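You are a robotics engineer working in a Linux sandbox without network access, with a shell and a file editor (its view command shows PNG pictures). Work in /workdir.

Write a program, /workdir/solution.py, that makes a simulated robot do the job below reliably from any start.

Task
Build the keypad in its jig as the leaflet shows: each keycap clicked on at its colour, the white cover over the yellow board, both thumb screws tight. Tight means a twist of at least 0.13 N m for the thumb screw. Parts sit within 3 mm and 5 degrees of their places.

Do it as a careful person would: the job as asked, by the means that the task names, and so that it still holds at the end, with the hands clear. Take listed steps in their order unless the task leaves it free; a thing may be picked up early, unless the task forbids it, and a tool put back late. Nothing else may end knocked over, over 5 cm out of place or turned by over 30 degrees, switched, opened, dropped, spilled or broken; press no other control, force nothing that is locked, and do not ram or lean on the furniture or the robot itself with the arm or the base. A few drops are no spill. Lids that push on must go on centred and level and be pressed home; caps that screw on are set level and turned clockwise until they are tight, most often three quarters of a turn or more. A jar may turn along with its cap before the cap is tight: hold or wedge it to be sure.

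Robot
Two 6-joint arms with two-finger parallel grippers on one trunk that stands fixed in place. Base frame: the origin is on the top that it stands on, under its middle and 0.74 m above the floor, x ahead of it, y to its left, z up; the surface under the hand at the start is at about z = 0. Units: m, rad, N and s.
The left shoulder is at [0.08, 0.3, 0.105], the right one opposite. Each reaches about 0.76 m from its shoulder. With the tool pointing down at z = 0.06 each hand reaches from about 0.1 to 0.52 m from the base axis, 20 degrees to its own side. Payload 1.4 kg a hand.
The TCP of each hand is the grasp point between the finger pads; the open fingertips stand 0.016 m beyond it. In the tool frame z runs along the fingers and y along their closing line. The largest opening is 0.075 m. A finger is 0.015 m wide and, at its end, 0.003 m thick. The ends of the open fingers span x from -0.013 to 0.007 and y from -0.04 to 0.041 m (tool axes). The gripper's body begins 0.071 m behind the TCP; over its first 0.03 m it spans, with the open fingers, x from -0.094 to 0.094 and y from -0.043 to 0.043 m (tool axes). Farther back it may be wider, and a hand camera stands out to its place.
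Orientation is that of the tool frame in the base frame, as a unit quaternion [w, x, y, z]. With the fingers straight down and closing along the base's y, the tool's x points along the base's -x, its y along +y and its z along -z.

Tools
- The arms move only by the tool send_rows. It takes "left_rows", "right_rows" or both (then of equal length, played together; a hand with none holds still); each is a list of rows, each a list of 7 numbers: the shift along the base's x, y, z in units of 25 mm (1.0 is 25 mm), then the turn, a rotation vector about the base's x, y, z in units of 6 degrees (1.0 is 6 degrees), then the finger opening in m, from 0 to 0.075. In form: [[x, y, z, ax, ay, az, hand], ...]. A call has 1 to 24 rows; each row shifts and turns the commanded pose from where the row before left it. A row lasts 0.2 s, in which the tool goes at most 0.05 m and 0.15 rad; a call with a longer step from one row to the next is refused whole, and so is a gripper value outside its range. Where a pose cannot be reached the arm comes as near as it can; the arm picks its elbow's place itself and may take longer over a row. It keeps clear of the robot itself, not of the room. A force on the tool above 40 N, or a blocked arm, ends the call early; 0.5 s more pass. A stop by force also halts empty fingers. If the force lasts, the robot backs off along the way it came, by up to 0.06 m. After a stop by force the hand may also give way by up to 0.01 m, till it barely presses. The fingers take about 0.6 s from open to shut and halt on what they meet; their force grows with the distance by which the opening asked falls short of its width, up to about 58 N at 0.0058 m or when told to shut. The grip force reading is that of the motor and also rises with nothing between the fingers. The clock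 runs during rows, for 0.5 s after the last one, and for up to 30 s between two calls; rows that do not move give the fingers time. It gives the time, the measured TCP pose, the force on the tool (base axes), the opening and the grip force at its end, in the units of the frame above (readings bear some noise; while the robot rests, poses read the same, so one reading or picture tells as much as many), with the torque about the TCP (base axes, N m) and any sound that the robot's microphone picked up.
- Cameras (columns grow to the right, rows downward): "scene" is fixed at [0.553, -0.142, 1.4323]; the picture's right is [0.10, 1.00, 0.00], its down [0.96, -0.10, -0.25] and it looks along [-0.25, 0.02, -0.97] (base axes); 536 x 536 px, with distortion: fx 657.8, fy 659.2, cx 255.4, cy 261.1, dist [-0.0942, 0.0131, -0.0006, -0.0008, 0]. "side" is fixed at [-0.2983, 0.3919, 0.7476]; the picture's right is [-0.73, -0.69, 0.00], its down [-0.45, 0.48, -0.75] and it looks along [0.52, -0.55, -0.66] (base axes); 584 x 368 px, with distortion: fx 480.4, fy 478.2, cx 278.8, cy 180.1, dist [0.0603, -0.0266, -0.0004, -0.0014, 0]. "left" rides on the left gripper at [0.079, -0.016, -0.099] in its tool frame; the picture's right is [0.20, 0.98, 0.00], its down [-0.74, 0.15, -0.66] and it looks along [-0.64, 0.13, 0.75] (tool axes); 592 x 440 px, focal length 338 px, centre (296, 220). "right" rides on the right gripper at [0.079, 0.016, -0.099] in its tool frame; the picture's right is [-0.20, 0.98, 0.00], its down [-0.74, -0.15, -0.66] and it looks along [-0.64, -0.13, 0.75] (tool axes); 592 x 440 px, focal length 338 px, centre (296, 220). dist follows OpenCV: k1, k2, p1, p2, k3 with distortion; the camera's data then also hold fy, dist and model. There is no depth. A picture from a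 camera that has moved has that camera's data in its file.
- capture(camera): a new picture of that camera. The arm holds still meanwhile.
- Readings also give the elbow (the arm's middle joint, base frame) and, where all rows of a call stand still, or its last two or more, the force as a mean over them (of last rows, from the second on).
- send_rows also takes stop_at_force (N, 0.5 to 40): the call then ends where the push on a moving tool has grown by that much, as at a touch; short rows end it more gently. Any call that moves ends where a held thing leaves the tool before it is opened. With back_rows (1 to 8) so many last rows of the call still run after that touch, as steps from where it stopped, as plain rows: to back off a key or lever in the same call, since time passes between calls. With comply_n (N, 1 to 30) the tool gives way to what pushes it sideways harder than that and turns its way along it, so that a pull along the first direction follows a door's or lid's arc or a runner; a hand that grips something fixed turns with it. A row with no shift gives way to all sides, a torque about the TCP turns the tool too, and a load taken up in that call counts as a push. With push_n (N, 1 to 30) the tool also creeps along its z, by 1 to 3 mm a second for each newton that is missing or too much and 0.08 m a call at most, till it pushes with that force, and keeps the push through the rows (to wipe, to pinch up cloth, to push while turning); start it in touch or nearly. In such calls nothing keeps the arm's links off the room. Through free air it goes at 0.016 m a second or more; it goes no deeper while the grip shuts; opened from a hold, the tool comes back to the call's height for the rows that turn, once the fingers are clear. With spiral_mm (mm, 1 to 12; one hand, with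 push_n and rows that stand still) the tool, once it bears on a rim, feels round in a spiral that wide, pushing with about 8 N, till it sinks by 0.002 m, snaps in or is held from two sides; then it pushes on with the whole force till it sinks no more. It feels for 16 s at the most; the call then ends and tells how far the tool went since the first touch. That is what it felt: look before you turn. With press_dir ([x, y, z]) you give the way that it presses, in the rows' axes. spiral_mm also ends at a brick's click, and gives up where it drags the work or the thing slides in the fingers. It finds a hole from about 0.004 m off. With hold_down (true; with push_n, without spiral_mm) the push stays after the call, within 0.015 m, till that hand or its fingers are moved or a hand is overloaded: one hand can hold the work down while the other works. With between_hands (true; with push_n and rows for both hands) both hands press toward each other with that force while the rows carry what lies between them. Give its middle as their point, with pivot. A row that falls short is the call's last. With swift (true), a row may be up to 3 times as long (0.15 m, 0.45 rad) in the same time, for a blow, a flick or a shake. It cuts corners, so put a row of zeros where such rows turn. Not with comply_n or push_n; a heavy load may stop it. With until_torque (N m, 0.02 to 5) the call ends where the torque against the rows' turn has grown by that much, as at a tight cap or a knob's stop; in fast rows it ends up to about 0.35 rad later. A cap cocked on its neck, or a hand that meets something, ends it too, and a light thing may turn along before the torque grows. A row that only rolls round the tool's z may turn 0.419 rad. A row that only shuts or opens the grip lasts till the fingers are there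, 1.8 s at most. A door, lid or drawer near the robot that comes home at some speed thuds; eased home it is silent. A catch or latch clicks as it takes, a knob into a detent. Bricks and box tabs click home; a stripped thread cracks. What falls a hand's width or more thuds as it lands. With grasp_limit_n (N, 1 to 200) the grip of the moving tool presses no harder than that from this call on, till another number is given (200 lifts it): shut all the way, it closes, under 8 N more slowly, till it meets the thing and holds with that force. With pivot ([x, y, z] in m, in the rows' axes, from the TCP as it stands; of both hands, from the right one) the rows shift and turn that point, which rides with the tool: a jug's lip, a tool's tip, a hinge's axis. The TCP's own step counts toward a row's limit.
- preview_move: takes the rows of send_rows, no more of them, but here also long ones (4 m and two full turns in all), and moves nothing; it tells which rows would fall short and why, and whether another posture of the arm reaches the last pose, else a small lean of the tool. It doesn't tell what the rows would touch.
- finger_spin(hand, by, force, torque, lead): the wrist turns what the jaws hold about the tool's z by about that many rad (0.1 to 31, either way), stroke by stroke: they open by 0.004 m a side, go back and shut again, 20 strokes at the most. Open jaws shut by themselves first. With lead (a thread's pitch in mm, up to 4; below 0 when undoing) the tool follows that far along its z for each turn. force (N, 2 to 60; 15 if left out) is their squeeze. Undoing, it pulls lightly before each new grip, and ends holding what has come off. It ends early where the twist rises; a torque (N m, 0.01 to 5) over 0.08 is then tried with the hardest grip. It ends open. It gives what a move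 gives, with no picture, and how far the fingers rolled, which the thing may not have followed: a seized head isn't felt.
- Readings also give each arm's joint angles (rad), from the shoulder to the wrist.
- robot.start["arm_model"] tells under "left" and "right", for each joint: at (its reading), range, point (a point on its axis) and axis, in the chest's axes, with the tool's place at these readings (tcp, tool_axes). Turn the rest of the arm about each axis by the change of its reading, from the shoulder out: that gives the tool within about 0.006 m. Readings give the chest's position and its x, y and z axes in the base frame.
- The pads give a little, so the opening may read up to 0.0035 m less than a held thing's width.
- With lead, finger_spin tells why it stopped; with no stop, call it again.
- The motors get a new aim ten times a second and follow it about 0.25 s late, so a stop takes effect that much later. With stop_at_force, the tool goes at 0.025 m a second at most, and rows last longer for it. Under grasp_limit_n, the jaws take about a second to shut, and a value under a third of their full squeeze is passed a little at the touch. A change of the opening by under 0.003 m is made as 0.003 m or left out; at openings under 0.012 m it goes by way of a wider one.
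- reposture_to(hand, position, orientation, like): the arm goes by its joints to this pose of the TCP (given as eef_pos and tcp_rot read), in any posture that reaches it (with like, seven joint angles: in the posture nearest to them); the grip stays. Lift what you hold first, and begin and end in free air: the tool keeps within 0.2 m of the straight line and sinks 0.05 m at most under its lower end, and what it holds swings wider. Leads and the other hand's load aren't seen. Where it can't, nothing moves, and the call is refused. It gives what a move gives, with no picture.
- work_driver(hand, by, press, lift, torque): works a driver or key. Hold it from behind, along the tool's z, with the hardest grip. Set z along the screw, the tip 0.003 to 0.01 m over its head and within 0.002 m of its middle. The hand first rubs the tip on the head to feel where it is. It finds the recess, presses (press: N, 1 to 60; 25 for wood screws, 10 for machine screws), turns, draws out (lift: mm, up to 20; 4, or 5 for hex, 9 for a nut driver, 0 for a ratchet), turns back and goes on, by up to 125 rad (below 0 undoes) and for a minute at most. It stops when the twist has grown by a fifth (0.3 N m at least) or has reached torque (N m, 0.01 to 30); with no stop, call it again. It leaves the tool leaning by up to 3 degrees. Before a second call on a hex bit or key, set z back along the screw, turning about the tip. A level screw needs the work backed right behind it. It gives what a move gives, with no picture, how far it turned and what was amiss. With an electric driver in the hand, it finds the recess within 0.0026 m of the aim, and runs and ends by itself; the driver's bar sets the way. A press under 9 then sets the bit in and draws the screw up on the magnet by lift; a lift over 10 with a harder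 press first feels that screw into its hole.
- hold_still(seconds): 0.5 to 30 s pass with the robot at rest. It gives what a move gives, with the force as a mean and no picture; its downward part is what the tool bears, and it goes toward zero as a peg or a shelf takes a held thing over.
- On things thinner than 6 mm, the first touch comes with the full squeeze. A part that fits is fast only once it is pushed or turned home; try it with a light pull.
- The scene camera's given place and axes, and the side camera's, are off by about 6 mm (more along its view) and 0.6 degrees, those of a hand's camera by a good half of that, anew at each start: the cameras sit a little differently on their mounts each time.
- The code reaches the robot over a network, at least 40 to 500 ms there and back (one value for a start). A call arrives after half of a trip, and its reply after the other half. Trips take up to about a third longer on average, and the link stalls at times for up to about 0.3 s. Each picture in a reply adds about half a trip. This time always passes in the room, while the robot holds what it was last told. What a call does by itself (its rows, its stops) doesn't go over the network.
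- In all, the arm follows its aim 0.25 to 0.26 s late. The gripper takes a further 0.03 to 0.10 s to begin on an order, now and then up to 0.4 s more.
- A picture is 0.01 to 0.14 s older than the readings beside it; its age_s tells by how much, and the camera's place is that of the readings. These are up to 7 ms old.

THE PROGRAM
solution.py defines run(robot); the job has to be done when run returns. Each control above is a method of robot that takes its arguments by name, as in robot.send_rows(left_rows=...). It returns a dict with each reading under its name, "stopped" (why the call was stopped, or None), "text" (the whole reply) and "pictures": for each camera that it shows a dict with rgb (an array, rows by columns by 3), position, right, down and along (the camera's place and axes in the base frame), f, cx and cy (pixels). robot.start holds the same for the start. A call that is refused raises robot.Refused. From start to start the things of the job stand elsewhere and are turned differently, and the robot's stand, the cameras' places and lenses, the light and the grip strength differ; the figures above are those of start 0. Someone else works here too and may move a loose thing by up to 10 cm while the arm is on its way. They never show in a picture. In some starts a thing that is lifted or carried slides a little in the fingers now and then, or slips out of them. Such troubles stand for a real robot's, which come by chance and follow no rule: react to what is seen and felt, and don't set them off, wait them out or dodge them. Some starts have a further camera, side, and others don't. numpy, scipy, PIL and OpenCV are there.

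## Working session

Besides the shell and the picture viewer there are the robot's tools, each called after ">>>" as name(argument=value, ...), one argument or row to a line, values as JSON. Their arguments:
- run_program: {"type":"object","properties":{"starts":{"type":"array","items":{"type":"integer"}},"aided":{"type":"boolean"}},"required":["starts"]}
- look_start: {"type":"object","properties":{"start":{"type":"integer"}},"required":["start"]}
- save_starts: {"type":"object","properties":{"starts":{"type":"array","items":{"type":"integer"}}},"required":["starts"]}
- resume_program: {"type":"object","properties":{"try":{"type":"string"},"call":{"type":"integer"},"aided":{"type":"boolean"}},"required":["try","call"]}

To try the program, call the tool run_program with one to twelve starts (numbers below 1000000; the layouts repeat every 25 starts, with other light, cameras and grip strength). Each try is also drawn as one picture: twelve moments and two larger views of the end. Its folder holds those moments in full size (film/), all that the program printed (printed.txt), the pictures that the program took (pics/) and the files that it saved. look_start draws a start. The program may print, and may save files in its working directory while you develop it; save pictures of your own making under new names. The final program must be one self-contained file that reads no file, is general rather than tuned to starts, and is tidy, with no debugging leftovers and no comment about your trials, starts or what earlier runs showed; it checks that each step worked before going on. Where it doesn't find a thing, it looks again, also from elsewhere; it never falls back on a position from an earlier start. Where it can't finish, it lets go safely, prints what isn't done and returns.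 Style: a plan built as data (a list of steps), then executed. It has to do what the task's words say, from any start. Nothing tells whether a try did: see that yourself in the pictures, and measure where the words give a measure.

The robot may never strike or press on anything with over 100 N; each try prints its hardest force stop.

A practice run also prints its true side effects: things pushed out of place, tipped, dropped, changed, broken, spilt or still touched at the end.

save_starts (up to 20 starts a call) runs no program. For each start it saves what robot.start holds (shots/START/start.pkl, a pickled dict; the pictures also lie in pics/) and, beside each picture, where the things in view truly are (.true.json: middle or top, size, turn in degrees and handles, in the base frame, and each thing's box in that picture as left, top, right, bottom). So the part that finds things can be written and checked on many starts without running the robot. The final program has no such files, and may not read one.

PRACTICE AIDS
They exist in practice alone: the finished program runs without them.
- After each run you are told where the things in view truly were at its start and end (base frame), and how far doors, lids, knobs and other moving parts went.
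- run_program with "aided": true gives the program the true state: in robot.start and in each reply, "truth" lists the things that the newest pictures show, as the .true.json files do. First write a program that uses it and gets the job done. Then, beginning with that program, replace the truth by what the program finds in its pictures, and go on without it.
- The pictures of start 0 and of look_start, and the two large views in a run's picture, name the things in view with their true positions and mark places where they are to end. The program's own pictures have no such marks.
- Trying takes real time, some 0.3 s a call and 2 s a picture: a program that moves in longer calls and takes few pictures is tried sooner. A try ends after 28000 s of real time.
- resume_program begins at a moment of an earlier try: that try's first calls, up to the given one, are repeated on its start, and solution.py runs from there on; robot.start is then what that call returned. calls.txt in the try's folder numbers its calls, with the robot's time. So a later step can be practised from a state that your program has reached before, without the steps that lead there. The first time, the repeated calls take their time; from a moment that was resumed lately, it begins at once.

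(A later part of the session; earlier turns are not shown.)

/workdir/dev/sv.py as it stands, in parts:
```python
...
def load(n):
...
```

>>> run_program(
  starts=[41,42,43,44,45,46,47,48,49],
  aided=true,
)

```text
start 41: the program ran to its end; ended at 75 s after 47 calls; force stops 0; side effects: none; picture: runs/022_start41/film.png
truly, at the start (base frame, m): grey keypad case middle [0.256, 0.095, 0.016], turned 93.0 degrees; yellow keypad board middle [-0.094, -0.132, 0.019], turned 80.0 degrees; white keypad cover middle [-0.343, 0.069, 0.011], turned 40.0 degrees; red keycap middle [0.394, 0.182, 0.008], turned 82.0 degrees; red keycap middle [0.175, 0.345, 0.008], turned 87.0 degrees; green keycap middle [0.228, 0.292, 0.008], turned 71.0 degrees; green keycap middle [0.328, 0.356, 0.008], turned -127.0 degrees; blue keycap middle [0.375, 0.509, 0.008], turned -5.0 degrees; blue keycap middle [0.188, 0.307, 0.008], turned 159.0 degrees; orange keycap middle [0.287, 0.286, 0.008], turned -35.0 degrees; orange keycap middle [0.382, 0.404, 0.008], turned 166.0 degrees; black keycap middle [0.348, 0.25, 0.008], turned -43.0 degrees; black keycap middle [0.414, 0.363, 0.008], turned -69.0 degrees; thumb screw middle [0.224, 0.418, 0.017], turned 69.0 degrees; thumb screw middle [0.24, 0.459, 0.017], turned 69.0 degrees; screw block middle [0.232, 0.439, 0.007], turned 69.0 degrees
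truly, at the end (base frame, m): grey keypad case middle [0.256, 0.095, 0.016], turned 93.0 degrees; yellow keypad board middle [-0.094, -0.132, 0.019], turned 80.0 degrees; white keypad cover middle [-0.343, 0.069, 0.011], turned 40.0 degrees; red keycap middle [0.394, 0.182, 0.008], turned 82.0 degrees; red keycap middle [0.175, 0.345, 0.008], turned 87.0 degrees; green keycap middle [0.228, 0.292, 0.008], turned 71.0 degrees; green keycap middle [0.328, 0.356, 0.008], turned -127.0 degrees; blue keycap middle [0.375, 0.509, 0.008], turned -5.0 degrees; blue keycap middle [0.188, 0.307, 0.008], turned 159.0 degrees; orange keycap middle [0.287, 0.286, 0.008], turned -35.0 degrees; orange keycap middle [0.382, 0.404, 0.008], turned 166.0 degrees; black keycap middle [0.348, 0.25, 0.008], turned -43.0 degrees; black keycap middle [0.414, 0.363, 0.008], turned -69.0 degrees; thumb screw middle [0.224, 0.418, 0.017], turned 69.0 degrees; thumb screw middle [0.24, 0.459, 0.017], turned 69.0 degrees; screw block middle [0.232, 0.439, 0.007], turned 69.0 degrees

start 42: the program ran to its end; ended at 64 s after 47 calls; force stops 0; side effects: none; picture: runs/022_start42/film.png
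truly, at the start (base frame, m): grey keypad case middle [0.102, 0.15, 0.016], turned -17.0 degrees; yellow keypad board middle [0.209, 0.406, 0.019], turned -57.0 degrees; white keypad cover middle [0.425, 0.437, 0.011], turned 140.0 degrees; red keycap middle [0.127, -0.161, 0.008], turned -81.0 degrees; red keycap middle [0.126, -0.023, 0.008], turned 74.0 degrees; green keycap middle [0.083, -0.004, 0.008], turned -177.0 degrees; green keycap middle [0.291, -0.08, 0.008], turned 49.0 degrees; blue keycap middle [0.308, -0.266, 0.008], turned 149.0 degrees; blue keycap middle [0.176, -0.202, 0.008], turned -127.0 degrees; orange keycap middle [0.209, -0.144, 0.008], turned 41.0 degrees; orange keycap middle [0.03, -0.158, 0.008], turned 166.0 degrees; black keycap middle [0.174, -0.122, 0.008], turned -169.0 degrees; black keycap middle [0.136, -0.118, 0.008], turned -162.0 degrees; thumb screw middle [0.194, -0.034, 0.013], turned -50.0 degrees; thumb screw middle [0.344, -0.201, 0.017], turned -92.0 degrees; screw block middle [0.345, -0.179, 0.007], turned -92.0 degrees
truly, at the end (base frame, m): grey keypad case middle [0.102, 0.15, 0.016], turned -17.0 degrees; yellow keypad board middle [0.209, 0.406, 0.019], turned -57.0 degrees; white keypad cover middle [0.425, 0.437, 0.011], turned 140.0 degrees; red keycap middle [0.127, -0.161, 0.008], turned -81.0 degrees; red keycap middle [0.126, -0.023, 0.008], turned 74.0 degrees; green keycap middle [0.083, -0.004, 0.008], turned -177.0 degrees; green keycap middle [0.291, -0.08, 0.008], turned 49.0 degrees; blue keycap middle [0.308, -0.266, 0.008], turned 149.0 degrees; blue keycap middle [0.176, -0.202, 0.008], turned -127.0 degrees; orange keycap middle [0.209, -0.144, 0.008], turned 41.0 degrees; orange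 keycap middle [0.03, -0.158, 0.008], turned 166.0 degrees; black keycap middle [0.174, -0.122, 0.008], turned -169.0 degrees; black keycap middle [0.136, -0.118, 0.008], turned -162.0 degrees; thumb screw middle [0.194, -0.034, 0.013], turned -50.0 degrees; thumb screw middle [0.344, -0.201, 0.017], turned -92.0 degrees; board rest middle [0.209, 0.406, 0.007], turned -57.0 degrees
right 55 0.23 clock: 51.2
left_eef_pos: [0.1508, 0.4138, 0.1499]
left_tcp_rot: [-0.005, -0.423, 0.906, 0.005]
left_ft_force: [-0.3, 0.5, -0.2]
left_wrist_torque: [0.01, 0.01, 0.04]
left_width: 0.0043
left_gripper_force: 0.0
left_joint angles: [-0.88, -0.304, 0.0, 1.984, 1.468, 1.585, -0.005]
left_elbow: [0.0219, 
right 50 0.19 clock: 62.7
left_eef_pos: [0.1508, 0.414, 0.15]
left_tcp_rot: [-0.005, -0.423, 0.906, 0.005]
left_ft_force: [0.0, -0.2, -0.4]
left_wrist_torque: [0.0, 0.01, 0.01]
left_width: 0.0043
left_gripper_force: 0.0
left_joint angles: [-0.88, -0.304, 0.0, 1.984, 1.466, 1.585, -0.007]
left_elbow: [0.0219, 0.25

start 43: the program ran to its end; ended at 59 s after 47 calls; force stops 0; side effects: none; picture: runs/022_start43/film.png
truly, at the start (base frame, m): grey keypad case middle [0.176, -0.106, 0.016], turned -54.0 degrees; yellow keypad board middle [0.222, 0.172, 0.019], turned -52.0 degrees; white keypad cover middle [0.47, 0.161, 0.011], turned -97.0 degrees; red keycap middle [0.142, -0.417, 0.008], turned -72.0 degrees; red keycap middle [0.357, -0.327, 0.008], turned 118.0 degrees; green keycap middle [0.125, -0.26, 0.008], turned 54.0 degrees; green keycap middle [0.277, -0.441, 0.008], turned -119.0 degrees; blue keycap middle [0.143, -0.489, 0.008], turned -112.0 degrees; blue keycap middle [0.174, -0.302, 0.008], turned 80.0 degrees; orange keycap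 middle [0.258, -0.307, 0.008], turned -71.0 degrees; orange keycap middle [0.096, -0.466, 0.008], turned -137.0 degrees; black keycap middle [0.308, -0.371, 0.008], turned 113.0 degrees; black keycap middle [0.326, -0.492, 0.008], turned -120.0 degrees; thumb screw middle [0.265, -0.356, 0.013], turned 110.0 degrees; thumb screw middle [0.37, -0.483, 0.013], turned 51.0 degrees; board rest middle [0.222, 0.172, 0.007], turned -52.0 degrees
truly, at the end (base frame, m): grey keypad case middle [0.176, -0.106, 0.016], turned -54.0 degrees; yellow keypad board middle [0.222, 0.172, 0.019], turned -52.0 degrees; white keypad cover middle [0.47, 0.161, 0.011], turned -97.0 degrees; red keycap middle [0.142, -0.417, 0.008], turned -72.0 degrees; red keycap middle [0.357, -0.327, 0.008], turned 118.0 degrees; green keycap middle [0.125, -0.26, 0.008], turned 54.0 degrees; green keycap middle [0.277, -0.441, 0.008], turned -119.0 degrees; blue keycap middle [0.143, -0.489, 0.008], turned -112.0 degrees; blue keycap middle [0.174, -0.302, 0.008], turned 80.0 degrees; orange keycap middle [0.258, -0.307, 0.008], turned -71.0 degrees; orange keycap middle [0.096, -0.466, 0.008], turned -137.0 degrees; black keycap middle [0.308, -0.371, 0.008], turned 113.0 degrees; black keycap middle [0.326, -0.492, 0.008], turned -120.0 degrees; thumb screw middle [0.265, -0.356, 0.013], turned 110.0 degrees; thumb screw middle [0.37, -0.483, 0.013], turned 51.0 degrees; screw block middle [0.385, -0.4, 0.007], turned -90.0 degrees

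start 44: the program ran to its end; ended at 50 s after 47 calls; force stops 0; side effects: none; picture: runs/022_start44/film.png
truly, at the start (base frame, m): grey keypad case middle [0.188, 0.198, 0.016], turned -88.0 degrees; yellow keypad board middle [0.219, 0.502, 0.019], turned -102.0 degrees; white keypad cover middle [0.396, 0.574, 0.011], turned -115.0 degrees; red keycap middle [0.33, -0.206, 0.008], turned -75.0 degrees; red keycap middle [0.253, 0.073, 0.008], turned -162.0 degrees; green keycap middle [0.147, 0.016, 0.008], turned -63.0 degrees; green keycap middle [0.233, -0.141, 0.008], turned -60.0 degrees; blue keycap middle [0.294, -0.303, 0.008], turned 110.0 degrees; blue keycap middle [0.115, -0.09, 0.008], turned 63.0 degrees; orange keycap middle [0.302, -0.024, 0.008], turned -60.0 degrees; orange keycap middle [0.311, -0.102, 0.008], turned -89.0 degrees; black keycap middle [0.251, -0.087, 0.008], turned -101.0 degrees; black keycap middle [0.479, -0.097, 0.008], turned 30.0 degrees; thumb screw middle [0.407, -0.058, 0.017], turned -100.0 degrees; thumb screw middle [0.472, -0.014, 0.013], turned 74.0 degrees; leaflet middle [0.603, 0.233, 0.133], turned -95.0 degrees
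truly, at the end (base frame, m): grey keypad case middle [0.188, 0.198, 0.016], turned -88.0 degrees; yellow keypad board middle [0.219, 0.502, 0.019], turned -102.0 degrees; white keypad cover middle [0.396, 0.574, 0.011], turned -115.0 degrees; red keycap middle [0.33, -0.206, 0.008], turned -75.0 degrees; red keycap middle [0.253, 0.073, 0.008], turned -162.0 degrees; green keycap middle [0.147, 0.016, 0.008], turned -63.0 degrees; green keycap middle [0.233, -0.141, 0.008], turned -60.0 degrees; blue keycap middle [0.294, -0.303, 0.008], turned 110.0 degrees; blue keycap middle [0.115, -0.09, 0.008], turned 63.0 degrees; orange keycap middle [0.302, -0.024, 0.008], turned -60.0 degrees; orange keycap middle [0.311, -0.102, 0.008], turned -89.0 degrees; black keycap middle [0.251, -0.087, 0.008], turned -101.0 degrees; black keycap middle [0.479, -0.097, 0.008], turned 30.0 degrees; thumb screw middle [0.407, -0.058, 0.017], turned -100.0 degrees; thumb screw middle [0.472, -0.014, 0.013], turned 74.0 degrees; board rest middle [0.219, 0.502, 0.007], turned -102.0 degrees
right 55 0.23 clock: 15.4
left_eef_pos: [0.3999, 0.2959, 0.1216]
left_tcp_rot: [0.004, -0.003, 1.0, -0.005]
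left_ft_force: [0.2, -0.4, 0.2]
left_wrist_torque: [0.0, -0.02, 0.01]
left_width: 0.0749
left_gripper_force: 0.0
left_joint angles: [0.005, 0.429, 0.0, 1.312, 1.389, 1.56, 0.01]
left_elbow: [0.19, 0.299, 0.
right 20 0.3 clock: 16.9
left_eef_pos: [0.3999, 0.296, 0.1217]
left_tcp_rot: [0.004, -0.003, 1.0, -0.005]
left_ft_force: [-0.7, -0.7, 0.2]
left_wrist_torque: [0.02, -0.02, -0.01]
left_width: 0.0749
left_gripper_force: 0.1
left_joint angles: [0.005, 0.429, 0.0, 1.312, 1.389, 1.56, 0.01]
left_elbow: [0.19, 0.299, 
right 50 0.19 clock: 24.1
left_eef_pos: [0.4, 0.296, 0.1218]
left_tcp_rot: [0.005, -0.003, 1.0, -0.005]
left_ft_force: [-1.3, 0.6, -1.1]
left_wrist_torque: [-0.01, -0.01, -0.01]
left_width: 0.0749
left_gripper_force: 0.0
left_joint angles: [0.005, 0.431, 0.0, 1.311, 1.389, 1.56, 0.01]
left_elbow: [0.19, 0.299, 0.

start 45: the program ran to its end; ended at 61 s after 47 calls; force stops 0; side effects: none; picture: runs/022_start45/film.png
truly, at the start (base frame, m): grey keypad case middle [0.166, 0.139, 0.016], turned -92.0 degrees; yellow keypad board middle [0.171, 0.484, 0.019], turned -102.0 degrees; white keypad cover middle [0.462, 0.573, 0.011], turned -73.0 degrees; red keycap middle [0.134, -0.101, 0.008], turned -123.0 degrees; red keycap middle [0.248, 0.044, 0.008], turned -143.0 degrees; green keycap middle [0.293, -0.086, 0.008], turned 89.0 degrees; green keycap middle [0.335, 0.006, 0.008], turned -68.0 degrees; blue keycap middle [0.434, -0.185, 0.008], turned 23.0 degrees; blue keycap middle [0.336, -0.133, 0.008], turned -122.0 degrees; orange keycap middle [0.444, -0.058, 0.008], turned -70.0 degrees; orange keycap middle [0.361, -0.207, 0.008], turned -12.0 degrees; black keycap middle [0.296, -0.045, 0.008], turned -114.0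 degrees; black keycap middle [0.408, -0.243, 0.008], turned 99.0 degrees; thumb screw middle [0.418, 0.01, 0.013], turned 124.0 degrees; thumb screw middle [0.51, -0.162, 0.013], turned -77.0 degrees; leaflet middle [0.567, 0.192, 0.133], turned -83.0 degrees
truly, at the end (base frame, m): grey keypad case middle [0.166, 0.139, 0.016], turned -92.0 degrees; yellow keypad board middle [0.171, 0.484, 0.019], turned -102.0 degrees; white keypad cover middle [0.462, 0.573, 0.011], turned -73.0 degrees; red keycap middle [0.134, -0.101, 0.008], turned -123.0 degrees; red keycap middle [0.248, 0.044, 0.008], turned -143.0 degrees; green keycap middle [0.293, -0.086, 0.008], turned 89.0 degrees; green keycap middle [0.335, 0.006, 0.008], turned -68.0 degrees; blue keycap middle [0.434, -0.185, 0.008], turned 23.0 degrees; blue keycap middle [0.336, -0.133, 0.008], turned -122.0 degrees; orange keycap middle [0.444, -0.058, 0.008], turned -70.0 degrees; orange keycap middle [0.361, -0.207, 0.008], turned -12.0 degrees; black keycap middle [0.296, -0.045, 0.008], turned -114.0 degrees; black keycap middle [0.408, -0.243, 0.008], turned 99.0 degrees; thumb screw middle [0.418, 0.01, 0.013], turned 124.0 degrees; thumb screw middle [0.51, -0.162, 0.013], turned -77.0 degrees; board rest middle [0.171, 0.484, 0.007], turned -102.0 degrees
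right 55 0.23 clock: 18.5
left_eef_pos: [0.3992, 0.2966, 0.1328]
left_tcp_rot: [0.004, -0.004, 1.0, -0.005]
left_ft_force: [-0.2, 1.5, -0.4]
left_wrist_torque: [-0.02, 0.0, -0.01]
left_width: 0.0749
left_gripper_force: 0.0
left_joint angles: [0.003, 0.433, 0.0, 1.264, 1.436, 1.56, 0.012]
left_elbow: [0.1909, 0.29
right 20 0.3 clock: 20.3
left_eef_pos: [0.3992, 0.2965, 0.1328]
left_tcp_rot: [0.004, -0.004, 1.0, -0.005]
left_ft_force: [-1.2, -0.4, -0.2]
left_wrist_torque: [-0.02, 0.02, -0.01]
left_width: 0.0749
left_gripper_force: 0.2
left_joint angles: [0.003, 0.433, 0.0, 1.264, 1.436, 1.56, 0.012]
left_elbow: [0.1909, 0.
right 50 0.19 clock: 29.0
left_eef_pos: [0.3993, 0.2964, 0.1328]
left_tcp_rot: [0.004, -0.004, 1.0, -0.005]
left_ft_force: [-0.5, -0.4, -0.5]
left_wrist_torque: [0.01, 0.0, 0.03]
left_width: 0.0749
left_gripper_force: 0.2
left_joint angles: [0.003, 0.433, 0.0, 1.264, 1.436, 1.56, 0.012]
left_elbow: [0.1909, 0.299

start 46: the program ran to its end; ended at 52 s after 47 calls; force stops 0; side effects: none; picture: runs/022_start46/film.png
truly, at the start (base frame, m): grey keypad case middle [0.206, 0.117, 0.016], turned 102.0 degrees; yellow keypad board middle [0.234, 0.484, 0.019], turned -95.0 degrees; white keypad cover middle [0.45, 0.583, 0.011], turned -144.0 degrees; red keycap middle [0.277, -0.159, 0.008], turned 168.0 degrees; red keycap middle [0.361, -0.088, 0.008], turned -33.0 degrees; green keycap middle [0.323, -0.015, 0.008], turned -65.0 degrees; green keycap middle [0.229, -0.126, 0.008], turned 40.0 degrees; blue keycap middle [0.236, -0.198, 0.008], turned 162.0 degrees; blue keycap middle [0.218, -0.055, 0.008], turned -69.0 degrees; orange keycap middle [0.297, -0.12, 0.008], turned -65.0 degrees; orange keycap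 middle [0.165, -0.289, 0.008], turned -36.0 degrees; black keycap middle [0.275, -0.065, 0.008], turned 50.0 degrees; black keycap middle [0.345, -0.196, 0.008], turned -59.0 degrees; thumb screw middle [0.442, -0.098, 0.017], turned -78.0 degrees; thumb screw middle [0.451, -0.141, 0.017], turned -78.0 degrees; leaflet middle [0.5, 0.207, 0.133], turned -92.0 degrees
truly, at the end (base frame, m): grey keypad case middle [0.206, 0.117, 0.016], turned 102.0 degrees; yellow keypad board middle [0.234, 0.484, 0.019], turned -95.0 degrees; white keypad cover middle [0.45, 0.583, 0.011], turned -144.0 degrees; red keycap middle [0.277, -0.159, 0.008], turned 168.0 degrees; red keycap middle [0.361, -0.088, 0.008], turned -33.0 degrees; green keycap middle [0.323, -0.015, 0.008], turned -65.0 degrees; green keycap middle [0.229, -0.126, 0.008], turned 40.0 degrees; blue keycap middle [0.236, -0.198, 0.008], turned 162.0 degrees; blue keycap middle [0.218, -0.055, 0.008], turned -69.0 degrees; orange keycap middle [0.297, -0.12, 0.008], turned -65.0 degrees; orange keycap middle [0.165, -0.289, 0.008], turned -36.0 degrees; black keycap middle [0.275, -0.065, 0.008], turned 50.0 degrees; black keycap middle [0.345, -0.196, 0.008], turned -59.0 degrees; thumb screw middle [0.442, -0.098, 0.017], turned -78.0 degrees; thumb screw middle [0.451, -0.141, 0.017], turned -78.0 degrees; board rest middle [0.234, 0.484, 0.007], turned -95.0 degrees
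right 55 0.23 clock: 42.4
left_eef_pos: [0.1533, 0.4102, 0.1496]
left_tcp_rot: [-0.001, -0.426, 0.905, 0.0]
left_ft_force: [0.8, 0.8, 0.7]
left_wrist_torque: [0.0, 0.04, 0.0]
left_width: 0.0037
left_gripper_force: 0.0
left_joint angles: [-0.873, -0.312, 0.0, 1.99, 1.466, 1.571, 0.007]
left_elbow: [0.0209, 0.2531,
right 20 0.3 clock: 43.6
left_eef_pos: [0.1532, 0.4103, 0.1496]
left_tcp_rot: [-0.001, -0.426, 0.905, 0.0]
left_ft_force: [-0.2, -0.8, -0.1]
left_wrist_torque: [0.01, -0.02, 0.01]
left_width: 0.0037
left_gripper_force: 0.1
left_joint angles: [-0.873, -0.312, 0.0, 1.99, 1.466, 1.571, 0.007]
left_elbow: [0.0209, 0
right 50 0.19 clock: 51.2
left_eef_pos: [0.1533, 0.4103, 0.1496]
left_tcp_rot: [-0.001, -0.426, 0.905, 0.0]
left_ft_force: [0.5, 0.3, -0.3]
left_wrist_torque: [0.03, 0.02, 0.0]
left_width: 0.0037
left_gripper_force: 0.1
left_joint angles: [-0.873, -0.312, 0.0, 1.99, 1.466, 1.571, 0.007]
left_elbow: [0.0209, 0.253

start 47: the program ran to its end; ended at 57 s after 47 calls; force stops 0; side effects: none; picture: runs/022_start47/film.png
truly, at the start (base frame, m): grey keypad case middle [0.245, 0.137, 0.016], turned -89.0 degrees; yellow keypad board middle [0.216, 0.402, 0.019], turned -85.0 degrees; white keypad cover middle [0.472, 0.524, 0.011], turned 176.0 degrees; red keycap middle [0.124, -0.128, 0.008], turned 85.0 degrees; red keycap middle [0.336, 0.01, 0.008], turned 102.0 degrees; green keycap middle [0.125, 0.086, 0.008], turned -85.0 degrees; green keycap middle [0.34, -0.115, 0.008], turned -91.0 degrees; blue keycap middle [0.34, -0.25, 0.008], turned 110.0 degrees; blue keycap middle [0.194, -0.041, 0.008], turned -75.0 degrees; orange keycap middle [0.307, -0.061, 0.008], turned -85.0 degrees; orange keycap middle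 [0.275, -0.278, 0.008], turned -138.0 degrees; black keycap middle [0.135, -0.03, 0.008], turned -93.0 degrees; black keycap middle [0.469, -0.15, 0.008], turned 146.0 degrees; thumb screw middle [0.509, -0.085, 0.013], turned -79.0 degrees; thumb screw middle [0.404, -0.013, 0.013], turned -50.0 degrees; leaflet middle [0.553, 0.2, 0.133], turned -89.0 degrees
truly, at the end (base frame, m): grey keypad case middle [0.245, 0.137, 0.016], turned -89.0 degrees; yellow keypad board middle [0.216, 0.402, 0.019], turned -85.0 degrees; white keypad cover middle [0.472, 0.524, 0.011], turned 176.0 degrees; red keycap middle [0.124, -0.128, 0.008], turned 85.0 degrees; red keycap middle [0.336, 0.01, 0.008], turned 102.0 degrees; green keycap middle [0.125, 0.086, 0.008], turned -85.0 degrees; green keycap middle [0.34, -0.115, 0.008], turned -91.0 degrees; blue keycap middle [0.34, -0.25, 0.008], turned 110.0 degrees; blue keycap middle [0.194, -0.041, 0.008], turned -75.0 degrees; orange keycap middle [0.307, -0.061, 0.008], turned -85.0 degrees; orange keycap middle [0.275, -0.278, 0.008], turned -138.0 degrees; black keycap middle [0.135, -0.03, 0.008], turned -93.0 degrees; black keycap middle [0.469, -0.15, 0.008], turned 146.0 degrees; thumb screw middle [0.509, -0.085, 0.013], turned -79.0 degrees; thumb screw middle [0.404, -0.013, 0.013], turned -50.0 degrees; board rest middle [0.216, 0.402, 0.007], turned -85.0 degrees
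right 55 0.23 clock: 46.8
left_eef_pos: [0.1521, 0.4126, 0.149]
left_tcp_rot: [-0.003, -0.424, 0.906, 0.007]
left_ft_force: [-0.3, 0.9, -0.1]
left_wrist_torque: [0.03, -0.01, 0.01]
left_width: 0.0038
left_gripper_force: 0.0
left_joint angles: [-0.869, -0.312, 0.0, 1.991, 1.461, 1.587, 0.007]
left_elbow: [0.02, 0.
right 20 0.3 clock: 48.2
left_eef_pos: [0.152, 0.4129, 0.149]
left_tcp_rot: [-0.003, -0.425, 0.905, 0.007]
left_ft_force: [1.2, 0.0, -0.3]
left_wrist_torque: [0.0, -0.02, 0.0]
left_width: 0.0038
left_gripper_force: 0.0
left_joint angles: [-0.871, -0.312, 0.0, 1.991, 1.461, 1.588, 0.007]
left_elbow: [0.0209, 0.25
right 50 0.19 clock: 56.3
left_eef_pos: [0.152, 0.4128, 0.149]
left_tcp_rot: [-0.003, -0.425, 0.905, 0.007]
left_ft_force: [-0.2, 0.1, -0.5]
left_wrist_torque: [0.01, 0.01, 0.01]
left_width: 0.0038
left_gripper_force: 0.1
left_joint angles: [-0.871, -0.312, 0.0, 1.991, 1.461, 1.587, 0.007]
left_elbow: [0.0209, 0.

start 48: the program ran to its end; ended at 51 s after 47 calls; force stops 0; side effects: none; picture: runs/022_start48/film.png
truly, at the start (base frame, m): grey keypad case middle [0.192, 0.177, 0.016], turned 97.0 degrees; yellow keypad board middle [0.229, 0.493, 0.019], turned -100.0 degrees; white keypad cover middle [0.509, 0.482, 0.011], turned -59.0 degrees; red keycap middle [0.181, -0.257, 0.008], turned -173.0 degrees; red keycap middle [0.288, -0.041, 0.008], turned 8.0 degrees; green keycap middle [0.164, -0.053, 0.008], turned -122.0 degrees; green keycap middle [0.242, -0.051, 0.008], turned -39.0 degrees; blue keycap middle [0.401, -0.288, 0.008], turned 86.0 degrees; blue keycap middle [0.146, -0.162, 0.008], turned 54.0 degrees; orange keycap middle [0.201, 0.009, 0.008], turned -122.0 degrees; orange keycap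 middle [0.238, -0.313, 0.008], turned 41.0 degrees; black keycap middle [0.29, -0.077, 0.008], turned 114.0 degrees; black keycap middle [0.245, -0.128, 0.008], turned -131.0 degrees; thumb screw middle [0.38, -0.023, 0.017], turned -85.0 degrees; thumb screw middle [0.396, -0.139, 0.013], turned -27.0 degrees; leaflet middle [0.538, 0.089, 0.133], turned -95.0 degrees
truly, at the end (base frame, m): grey keypad case middle [0.192, 0.177, 0.016], turned 97.0 degrees; yellow keypad board middle [0.229, 0.493, 0.019], turned -100.0 degrees; white keypad cover middle [0.509, 0.482, 0.011], turned -59.0 degrees; red keycap middle [0.181, -0.257, 0.008], turned -173.0 degrees; red keycap middle [0.288, -0.041, 0.008], turned 8.0 degrees; green keycap middle [0.164, -0.053, 0.008], turned -122.0 degrees; green keycap middle [0.242, -0.051, 0.008], turned -39.0 degrees; blue keycap middle [0.401, -0.288, 0.008], turned 86.0 degrees; blue keycap middle [0.146, -0.162, 0.008], turned 54.0 degrees; orange keycap middle [0.201, 0.009, 0.008], turned -122.0 degrees; orange keycap middle [0.238, -0.313, 0.008], turned 41.0 degrees; black keycap middle [0.29, -0.077, 0.008], turned 114.0 degrees; black keycap middle [0.245, -0.128, 0.008], turned -131.0 degrees; thumb screw middle [0.38, -0.023, 0.017], turned -85.0 degrees; thumb screw middle [0.396, -0.139, 0.013], turned -27.0 degrees; board rest middle [0.229, 0.493, 0.007], turned -100.0 degrees
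right 55 0.23 clock: 15.5
left_eef_pos: [0.3999, 0.2958, 0.1161]
left_tcp_rot: [0.004, -0.004, 1.0, -0.005]
left_ft_force: [-0.8, -0.2, -0.4]
left_wrist_torque: [-0.01, 0.04, -0.02]
left_width: 0.0751
left_gripper_force: 0.0
left_joint angles: [0.005, 0.429, 0.0, 1.335, 1.368, 1.56, 0.012]
left_elbow: [0.1899, 0.
right 20 0.3 clock: 16.7
left_eef_pos: [0.3999, 0.2955, 0.116]
left_tcp_rot: [0.004, -0.003, 1.0, -0.005]
left_ft_force: [-0.5, 0.5, -1.0]
left_wrist_torque: [-0.03, -0.02, 0.02]
left_width: 0.0751
left_gripper_force: 0.1
left_joint angles: [0.007, 0.429, 0.0, 1.335, 1.368, 1.56, 0.012]
left_elbow: [0.1899, 0.29
right 50 0.19 clock: 24.1
left_eef_pos: [0.4, 0.2951, 0.1161]
left_tcp_rot: [0.004, -0.003, 1.0, -0.005]
left_ft_force: [-1.4, -0.1, -1.2]
left_wrist_torque: [0.03, -0.01, 0.02]
left_width: 0.0751
left_gripper_force: 0.1
left_joint angles: [0.007, 0.429, 0.0, 1.335, 1.368, 1.56, 0.012]
left_elbow: [0.1899, 0.2991

start 49: the program ran to its end; ended at 77 s after 47 calls; force stops 0; side effects: none; picture: runs/022_start49/film.png
truly, at the start (base frame, m): grey keypad case middle [0.214, 0.161, 0.016], turned -100.0 degrees; yellow keypad board middle [0.149, 0.461, 0.019], turned -71.0 degrees; white keypad cover middle [0.48, 0.465, 0.011], turned 84.0 degrees; red keycap middle [0.26, -0.136, 0.008], turned -101.0 degrees; red keycap middle [0.356, -0.052, 0.008], turned -81.0 degrees; green keycap middle [0.288, -0.017, 0.008], turned -55.0 degrees; green keycap middle [0.259, -0.094, 0.008], turned -103.0 degrees; blue keycap middle [0.425, -0.3, 0.008], turned 173.0 degrees; blue keycap middle [0.062, -0.05, 0.008], turned 79.0 degrees; orange keycap middle [0.3, -0.078, 0.008], turned -54.0 degrees; orange keycap middle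 [0.249, -0.288, 0.008], turned 126.0 degrees; black keycap middle [0.161, -0.054, 0.008], turned 21.0 degrees; black keycap middle [0.345, -0.136, 0.008], turned 7.0 degrees; thumb screw middle [0.426, -0.101, 0.017], turned -110.0 degrees; thumb screw middle [0.411, -0.142, 0.017], turned -110.0 degrees; screw block middle [0.419, -0.121, 0.007], turned -110.0 degrees
truly, at the end (base frame, m): grey keypad case middle [0.214, 0.161, 0.016], turned -100.0 degrees; yellow keypad board middle [0.149, 0.461, 0.019], turned -71.0 degrees; white keypad cover middle [0.48, 0.465, 0.011], turned 84.0 degrees; red keycap middle [0.26, -0.136, 0.008], turned -101.0 degrees; red keycap middle [0.356, -0.052, 0.008], turned -81.0 degrees; green keycap middle [0.288, -0.017, 0.008], turned -55.0 degrees; green keycap middle [0.259, -0.094, 0.008], turned -103.0 degrees; blue keycap middle [0.425, -0.3, 0.008], turned 173.0 degrees; blue keycap middle [0.062, -0.05, 0.008], turned 79.0 degrees; orange keycap middle [0.3, -0.078, 0.008], turned -54.0 degrees; orange keycap middle [0.249, -0.288, 0.008], turned 126.0 degrees; black keycap middle [0.161, -0.054, 0.008], turned 21.0 degrees; black keycap middle [0.345, -0.136, 0.008], turned 7.0 degrees; thumb screw middle [0.426, -0.101, 0.017], turned -110.0 degrees; thumb screw middle [0.411, -0.142, 0.017], turned -110.0 degrees; board rest middle [0.149, 0.461, 0.007], turned -71.0 degrees
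right 55 0.23 clock: 61.9
left_eef_pos: [0.1536, 0.4121, 0.1511]
left_tcp_rot: [-0.003, -0.426, 0.905, 0.006]
left_ft_force: [-0.2, -0.4, -0.4]
left_wrist_torque: [-0.02, 0.0, 0.0]
left_width: 0.0038
left_gripper_force: 0.0
left_joint angles: [-0.864, -0.307, 0.0, 1.979, 1.47, 1.585, 0.016]
left_elbow: [0.0207, 0
right 20 0.3 clock: 64.2
left_eef_pos: [0.1534, 0.4124, 0.1511]
left_tcp_rot: [-0.003, -0.426, 0.904, 0.006]
left_ft_force: [-0.3, -0.8, 0.9]
left_wrist_torque: [0.0, 0.0, 0.03]
left_width: 0.0038
left_gripper_force: 0.0
left_joint angles: [-0.864, -0.307, 0.0, 1.979, 1.47, 1.585, 0.016]
left_elbow: [0.0207, 0.2
right 50 0.19 clock: 74.8
left_eef_pos: [0.1535, 0.4123, 0.1512]
left_tcp_rot: [-0.003, -0.426, 0.904, 0.006]
left_ft_force: [0.4, -0.2, -0.7]
left_wrist_torque: [0.02, 0.0, -0.01]
left_width: 0.0038
left_gripper_force: 0.1
left_joint angles: [-0.864, -0.307, 0.0, 1.979, 1.47, 1.585, 0.016]
left_elbow: [0.0207, 0
```

```bash
cd /workdir; python3 - <<'E'
import pickle,glob
for n in (27,34,37,44,48):
    start,log=pickle.load(open(glob.glob(f'runs/02[12]_start{n}/survey.pkl')[0],'rb'))
    print(n,'start',start['right_eef_pos'],start['left_eef_pos'])
    for h,rep,p,tr in log:
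        if rep and ('reach' in rep['text'] or rep['stopped']): print('  ',h,rep['right_eef_pos'],rep['right_ft_force'],[l for l in rep['text'].split('\n') if 'reach' in l or 'stop' in l])
E
```

```text
27 start [0.3991, -0.2966, 0.1304] [0.3995, 0.2966, 0.1298]
   right [0.1531, -0.3971, 0.1043] [-1.2, 2.7, 0.2] ['stops so far: 1', 'stopped in row 9 (right hand): the arm was blocked (forearm on something outside); the commanded pose is now the measured one']
34 start [0.3991, -0.2968, 0.1306] [0.3992, 0.2964, 0.1323]
   right [0.1932, -0.3549, 0.0996] [0.4, 0.1, 0.6] ['stops so far: 1', 'stopped in row 6 (right hand): the arm was blocked (forearm on something outside); the commanded pose is now the measured one']
   right [0.2036, -0.3573, 0.1105] [0.3, 0.0, 0.5] ['stops so far: 2', 'stopped in row 3 (right hand): the arm was blocked; the commanded pose is now the measured one']
   right [0.2215, -0.3687, 0.1485] [-1.5, 0.2, -1.1] ['stops so far: 3', 'stopped in row 12 (right hand): the arm was blocked (forearm on something outside); the commanded pose is now the measured one']
37 start [0.3996, -0.2962, 0.1308] [0.3997, 0.2967, 0.1285]
   right [0.1939, -0.3595, 0.1012] [0.1, 0.1, 0.8] ['stops so far: 1', 'stopped in row 6 (right hand): the arm was blocked (forearm on something outside); the commanded pose is now the measured one']
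   right [0.2193, -0.365, 0.1159] [1.0, -0.9, -0.4] ['stops so far: 2', 'stopped in row 3 (right hand): the arm was blocked; the commanded pose is now the measured one']
   right [0.2208, -0.3751, 0.1492] [-0.1, -0.4, 1.1] ['stops so far: 3', 'stopped in row 13 (right hand): the arm was blocked (forearm on something outside); the commanded pose is now the measured one']
44 start [0.3997, -0.2966, 0.1303] [0.3997, 0.2963, 0.1216]
   right [0.1965, -0.3552, 0.098] [-0.2, 2.8, -0.5] ['stops so far: 1', 'stopped in row 6 (right hand): the arm was blocked (forearm on something outside); the commanded pose is now the measured one']
   right [0.2425, -0.3652, 0.132] [2.2, 0.1, 0.8] ['stops so far: 2', 'stopped in row 4 (right hand): the arm was blocked; the commanded pose is now the measured one']
   right [0.2209, -0.369, 0.1468] [4.8, 7.7, 0.3] ['stops so far: 3', 'stopped in row 12 (right hand): the arm was blocked (forearm on something outside); the commanded pose is now the measured one']
48 start [0.3994, -0.2969, 0.1304] [0.3997, 0.2962, 0.1161]
   right [0.196, -0.3572, 0.1002] [0.8, -0.9, 0.3] ['stops so far: 1', 'stopped in row 6 (right hand): the arm was blocked (forearm on something outside); the commanded pose is now the measured one']
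   right [0.2102, -0.3611, 0.1093] [1.2, 0.0, 0.5] ['stops so far: 2', 'stopped in row 3 (right hand): the arm was blocked; the commanded pose is now the measured one']
   right [0.2192, -0.3709, 0.147] [0.3, 0.4, 0.2] ['stops so far: 3', 'stopped in row 13 (right hand): the arm was blocked; the commanded pose is now the measured one']
```

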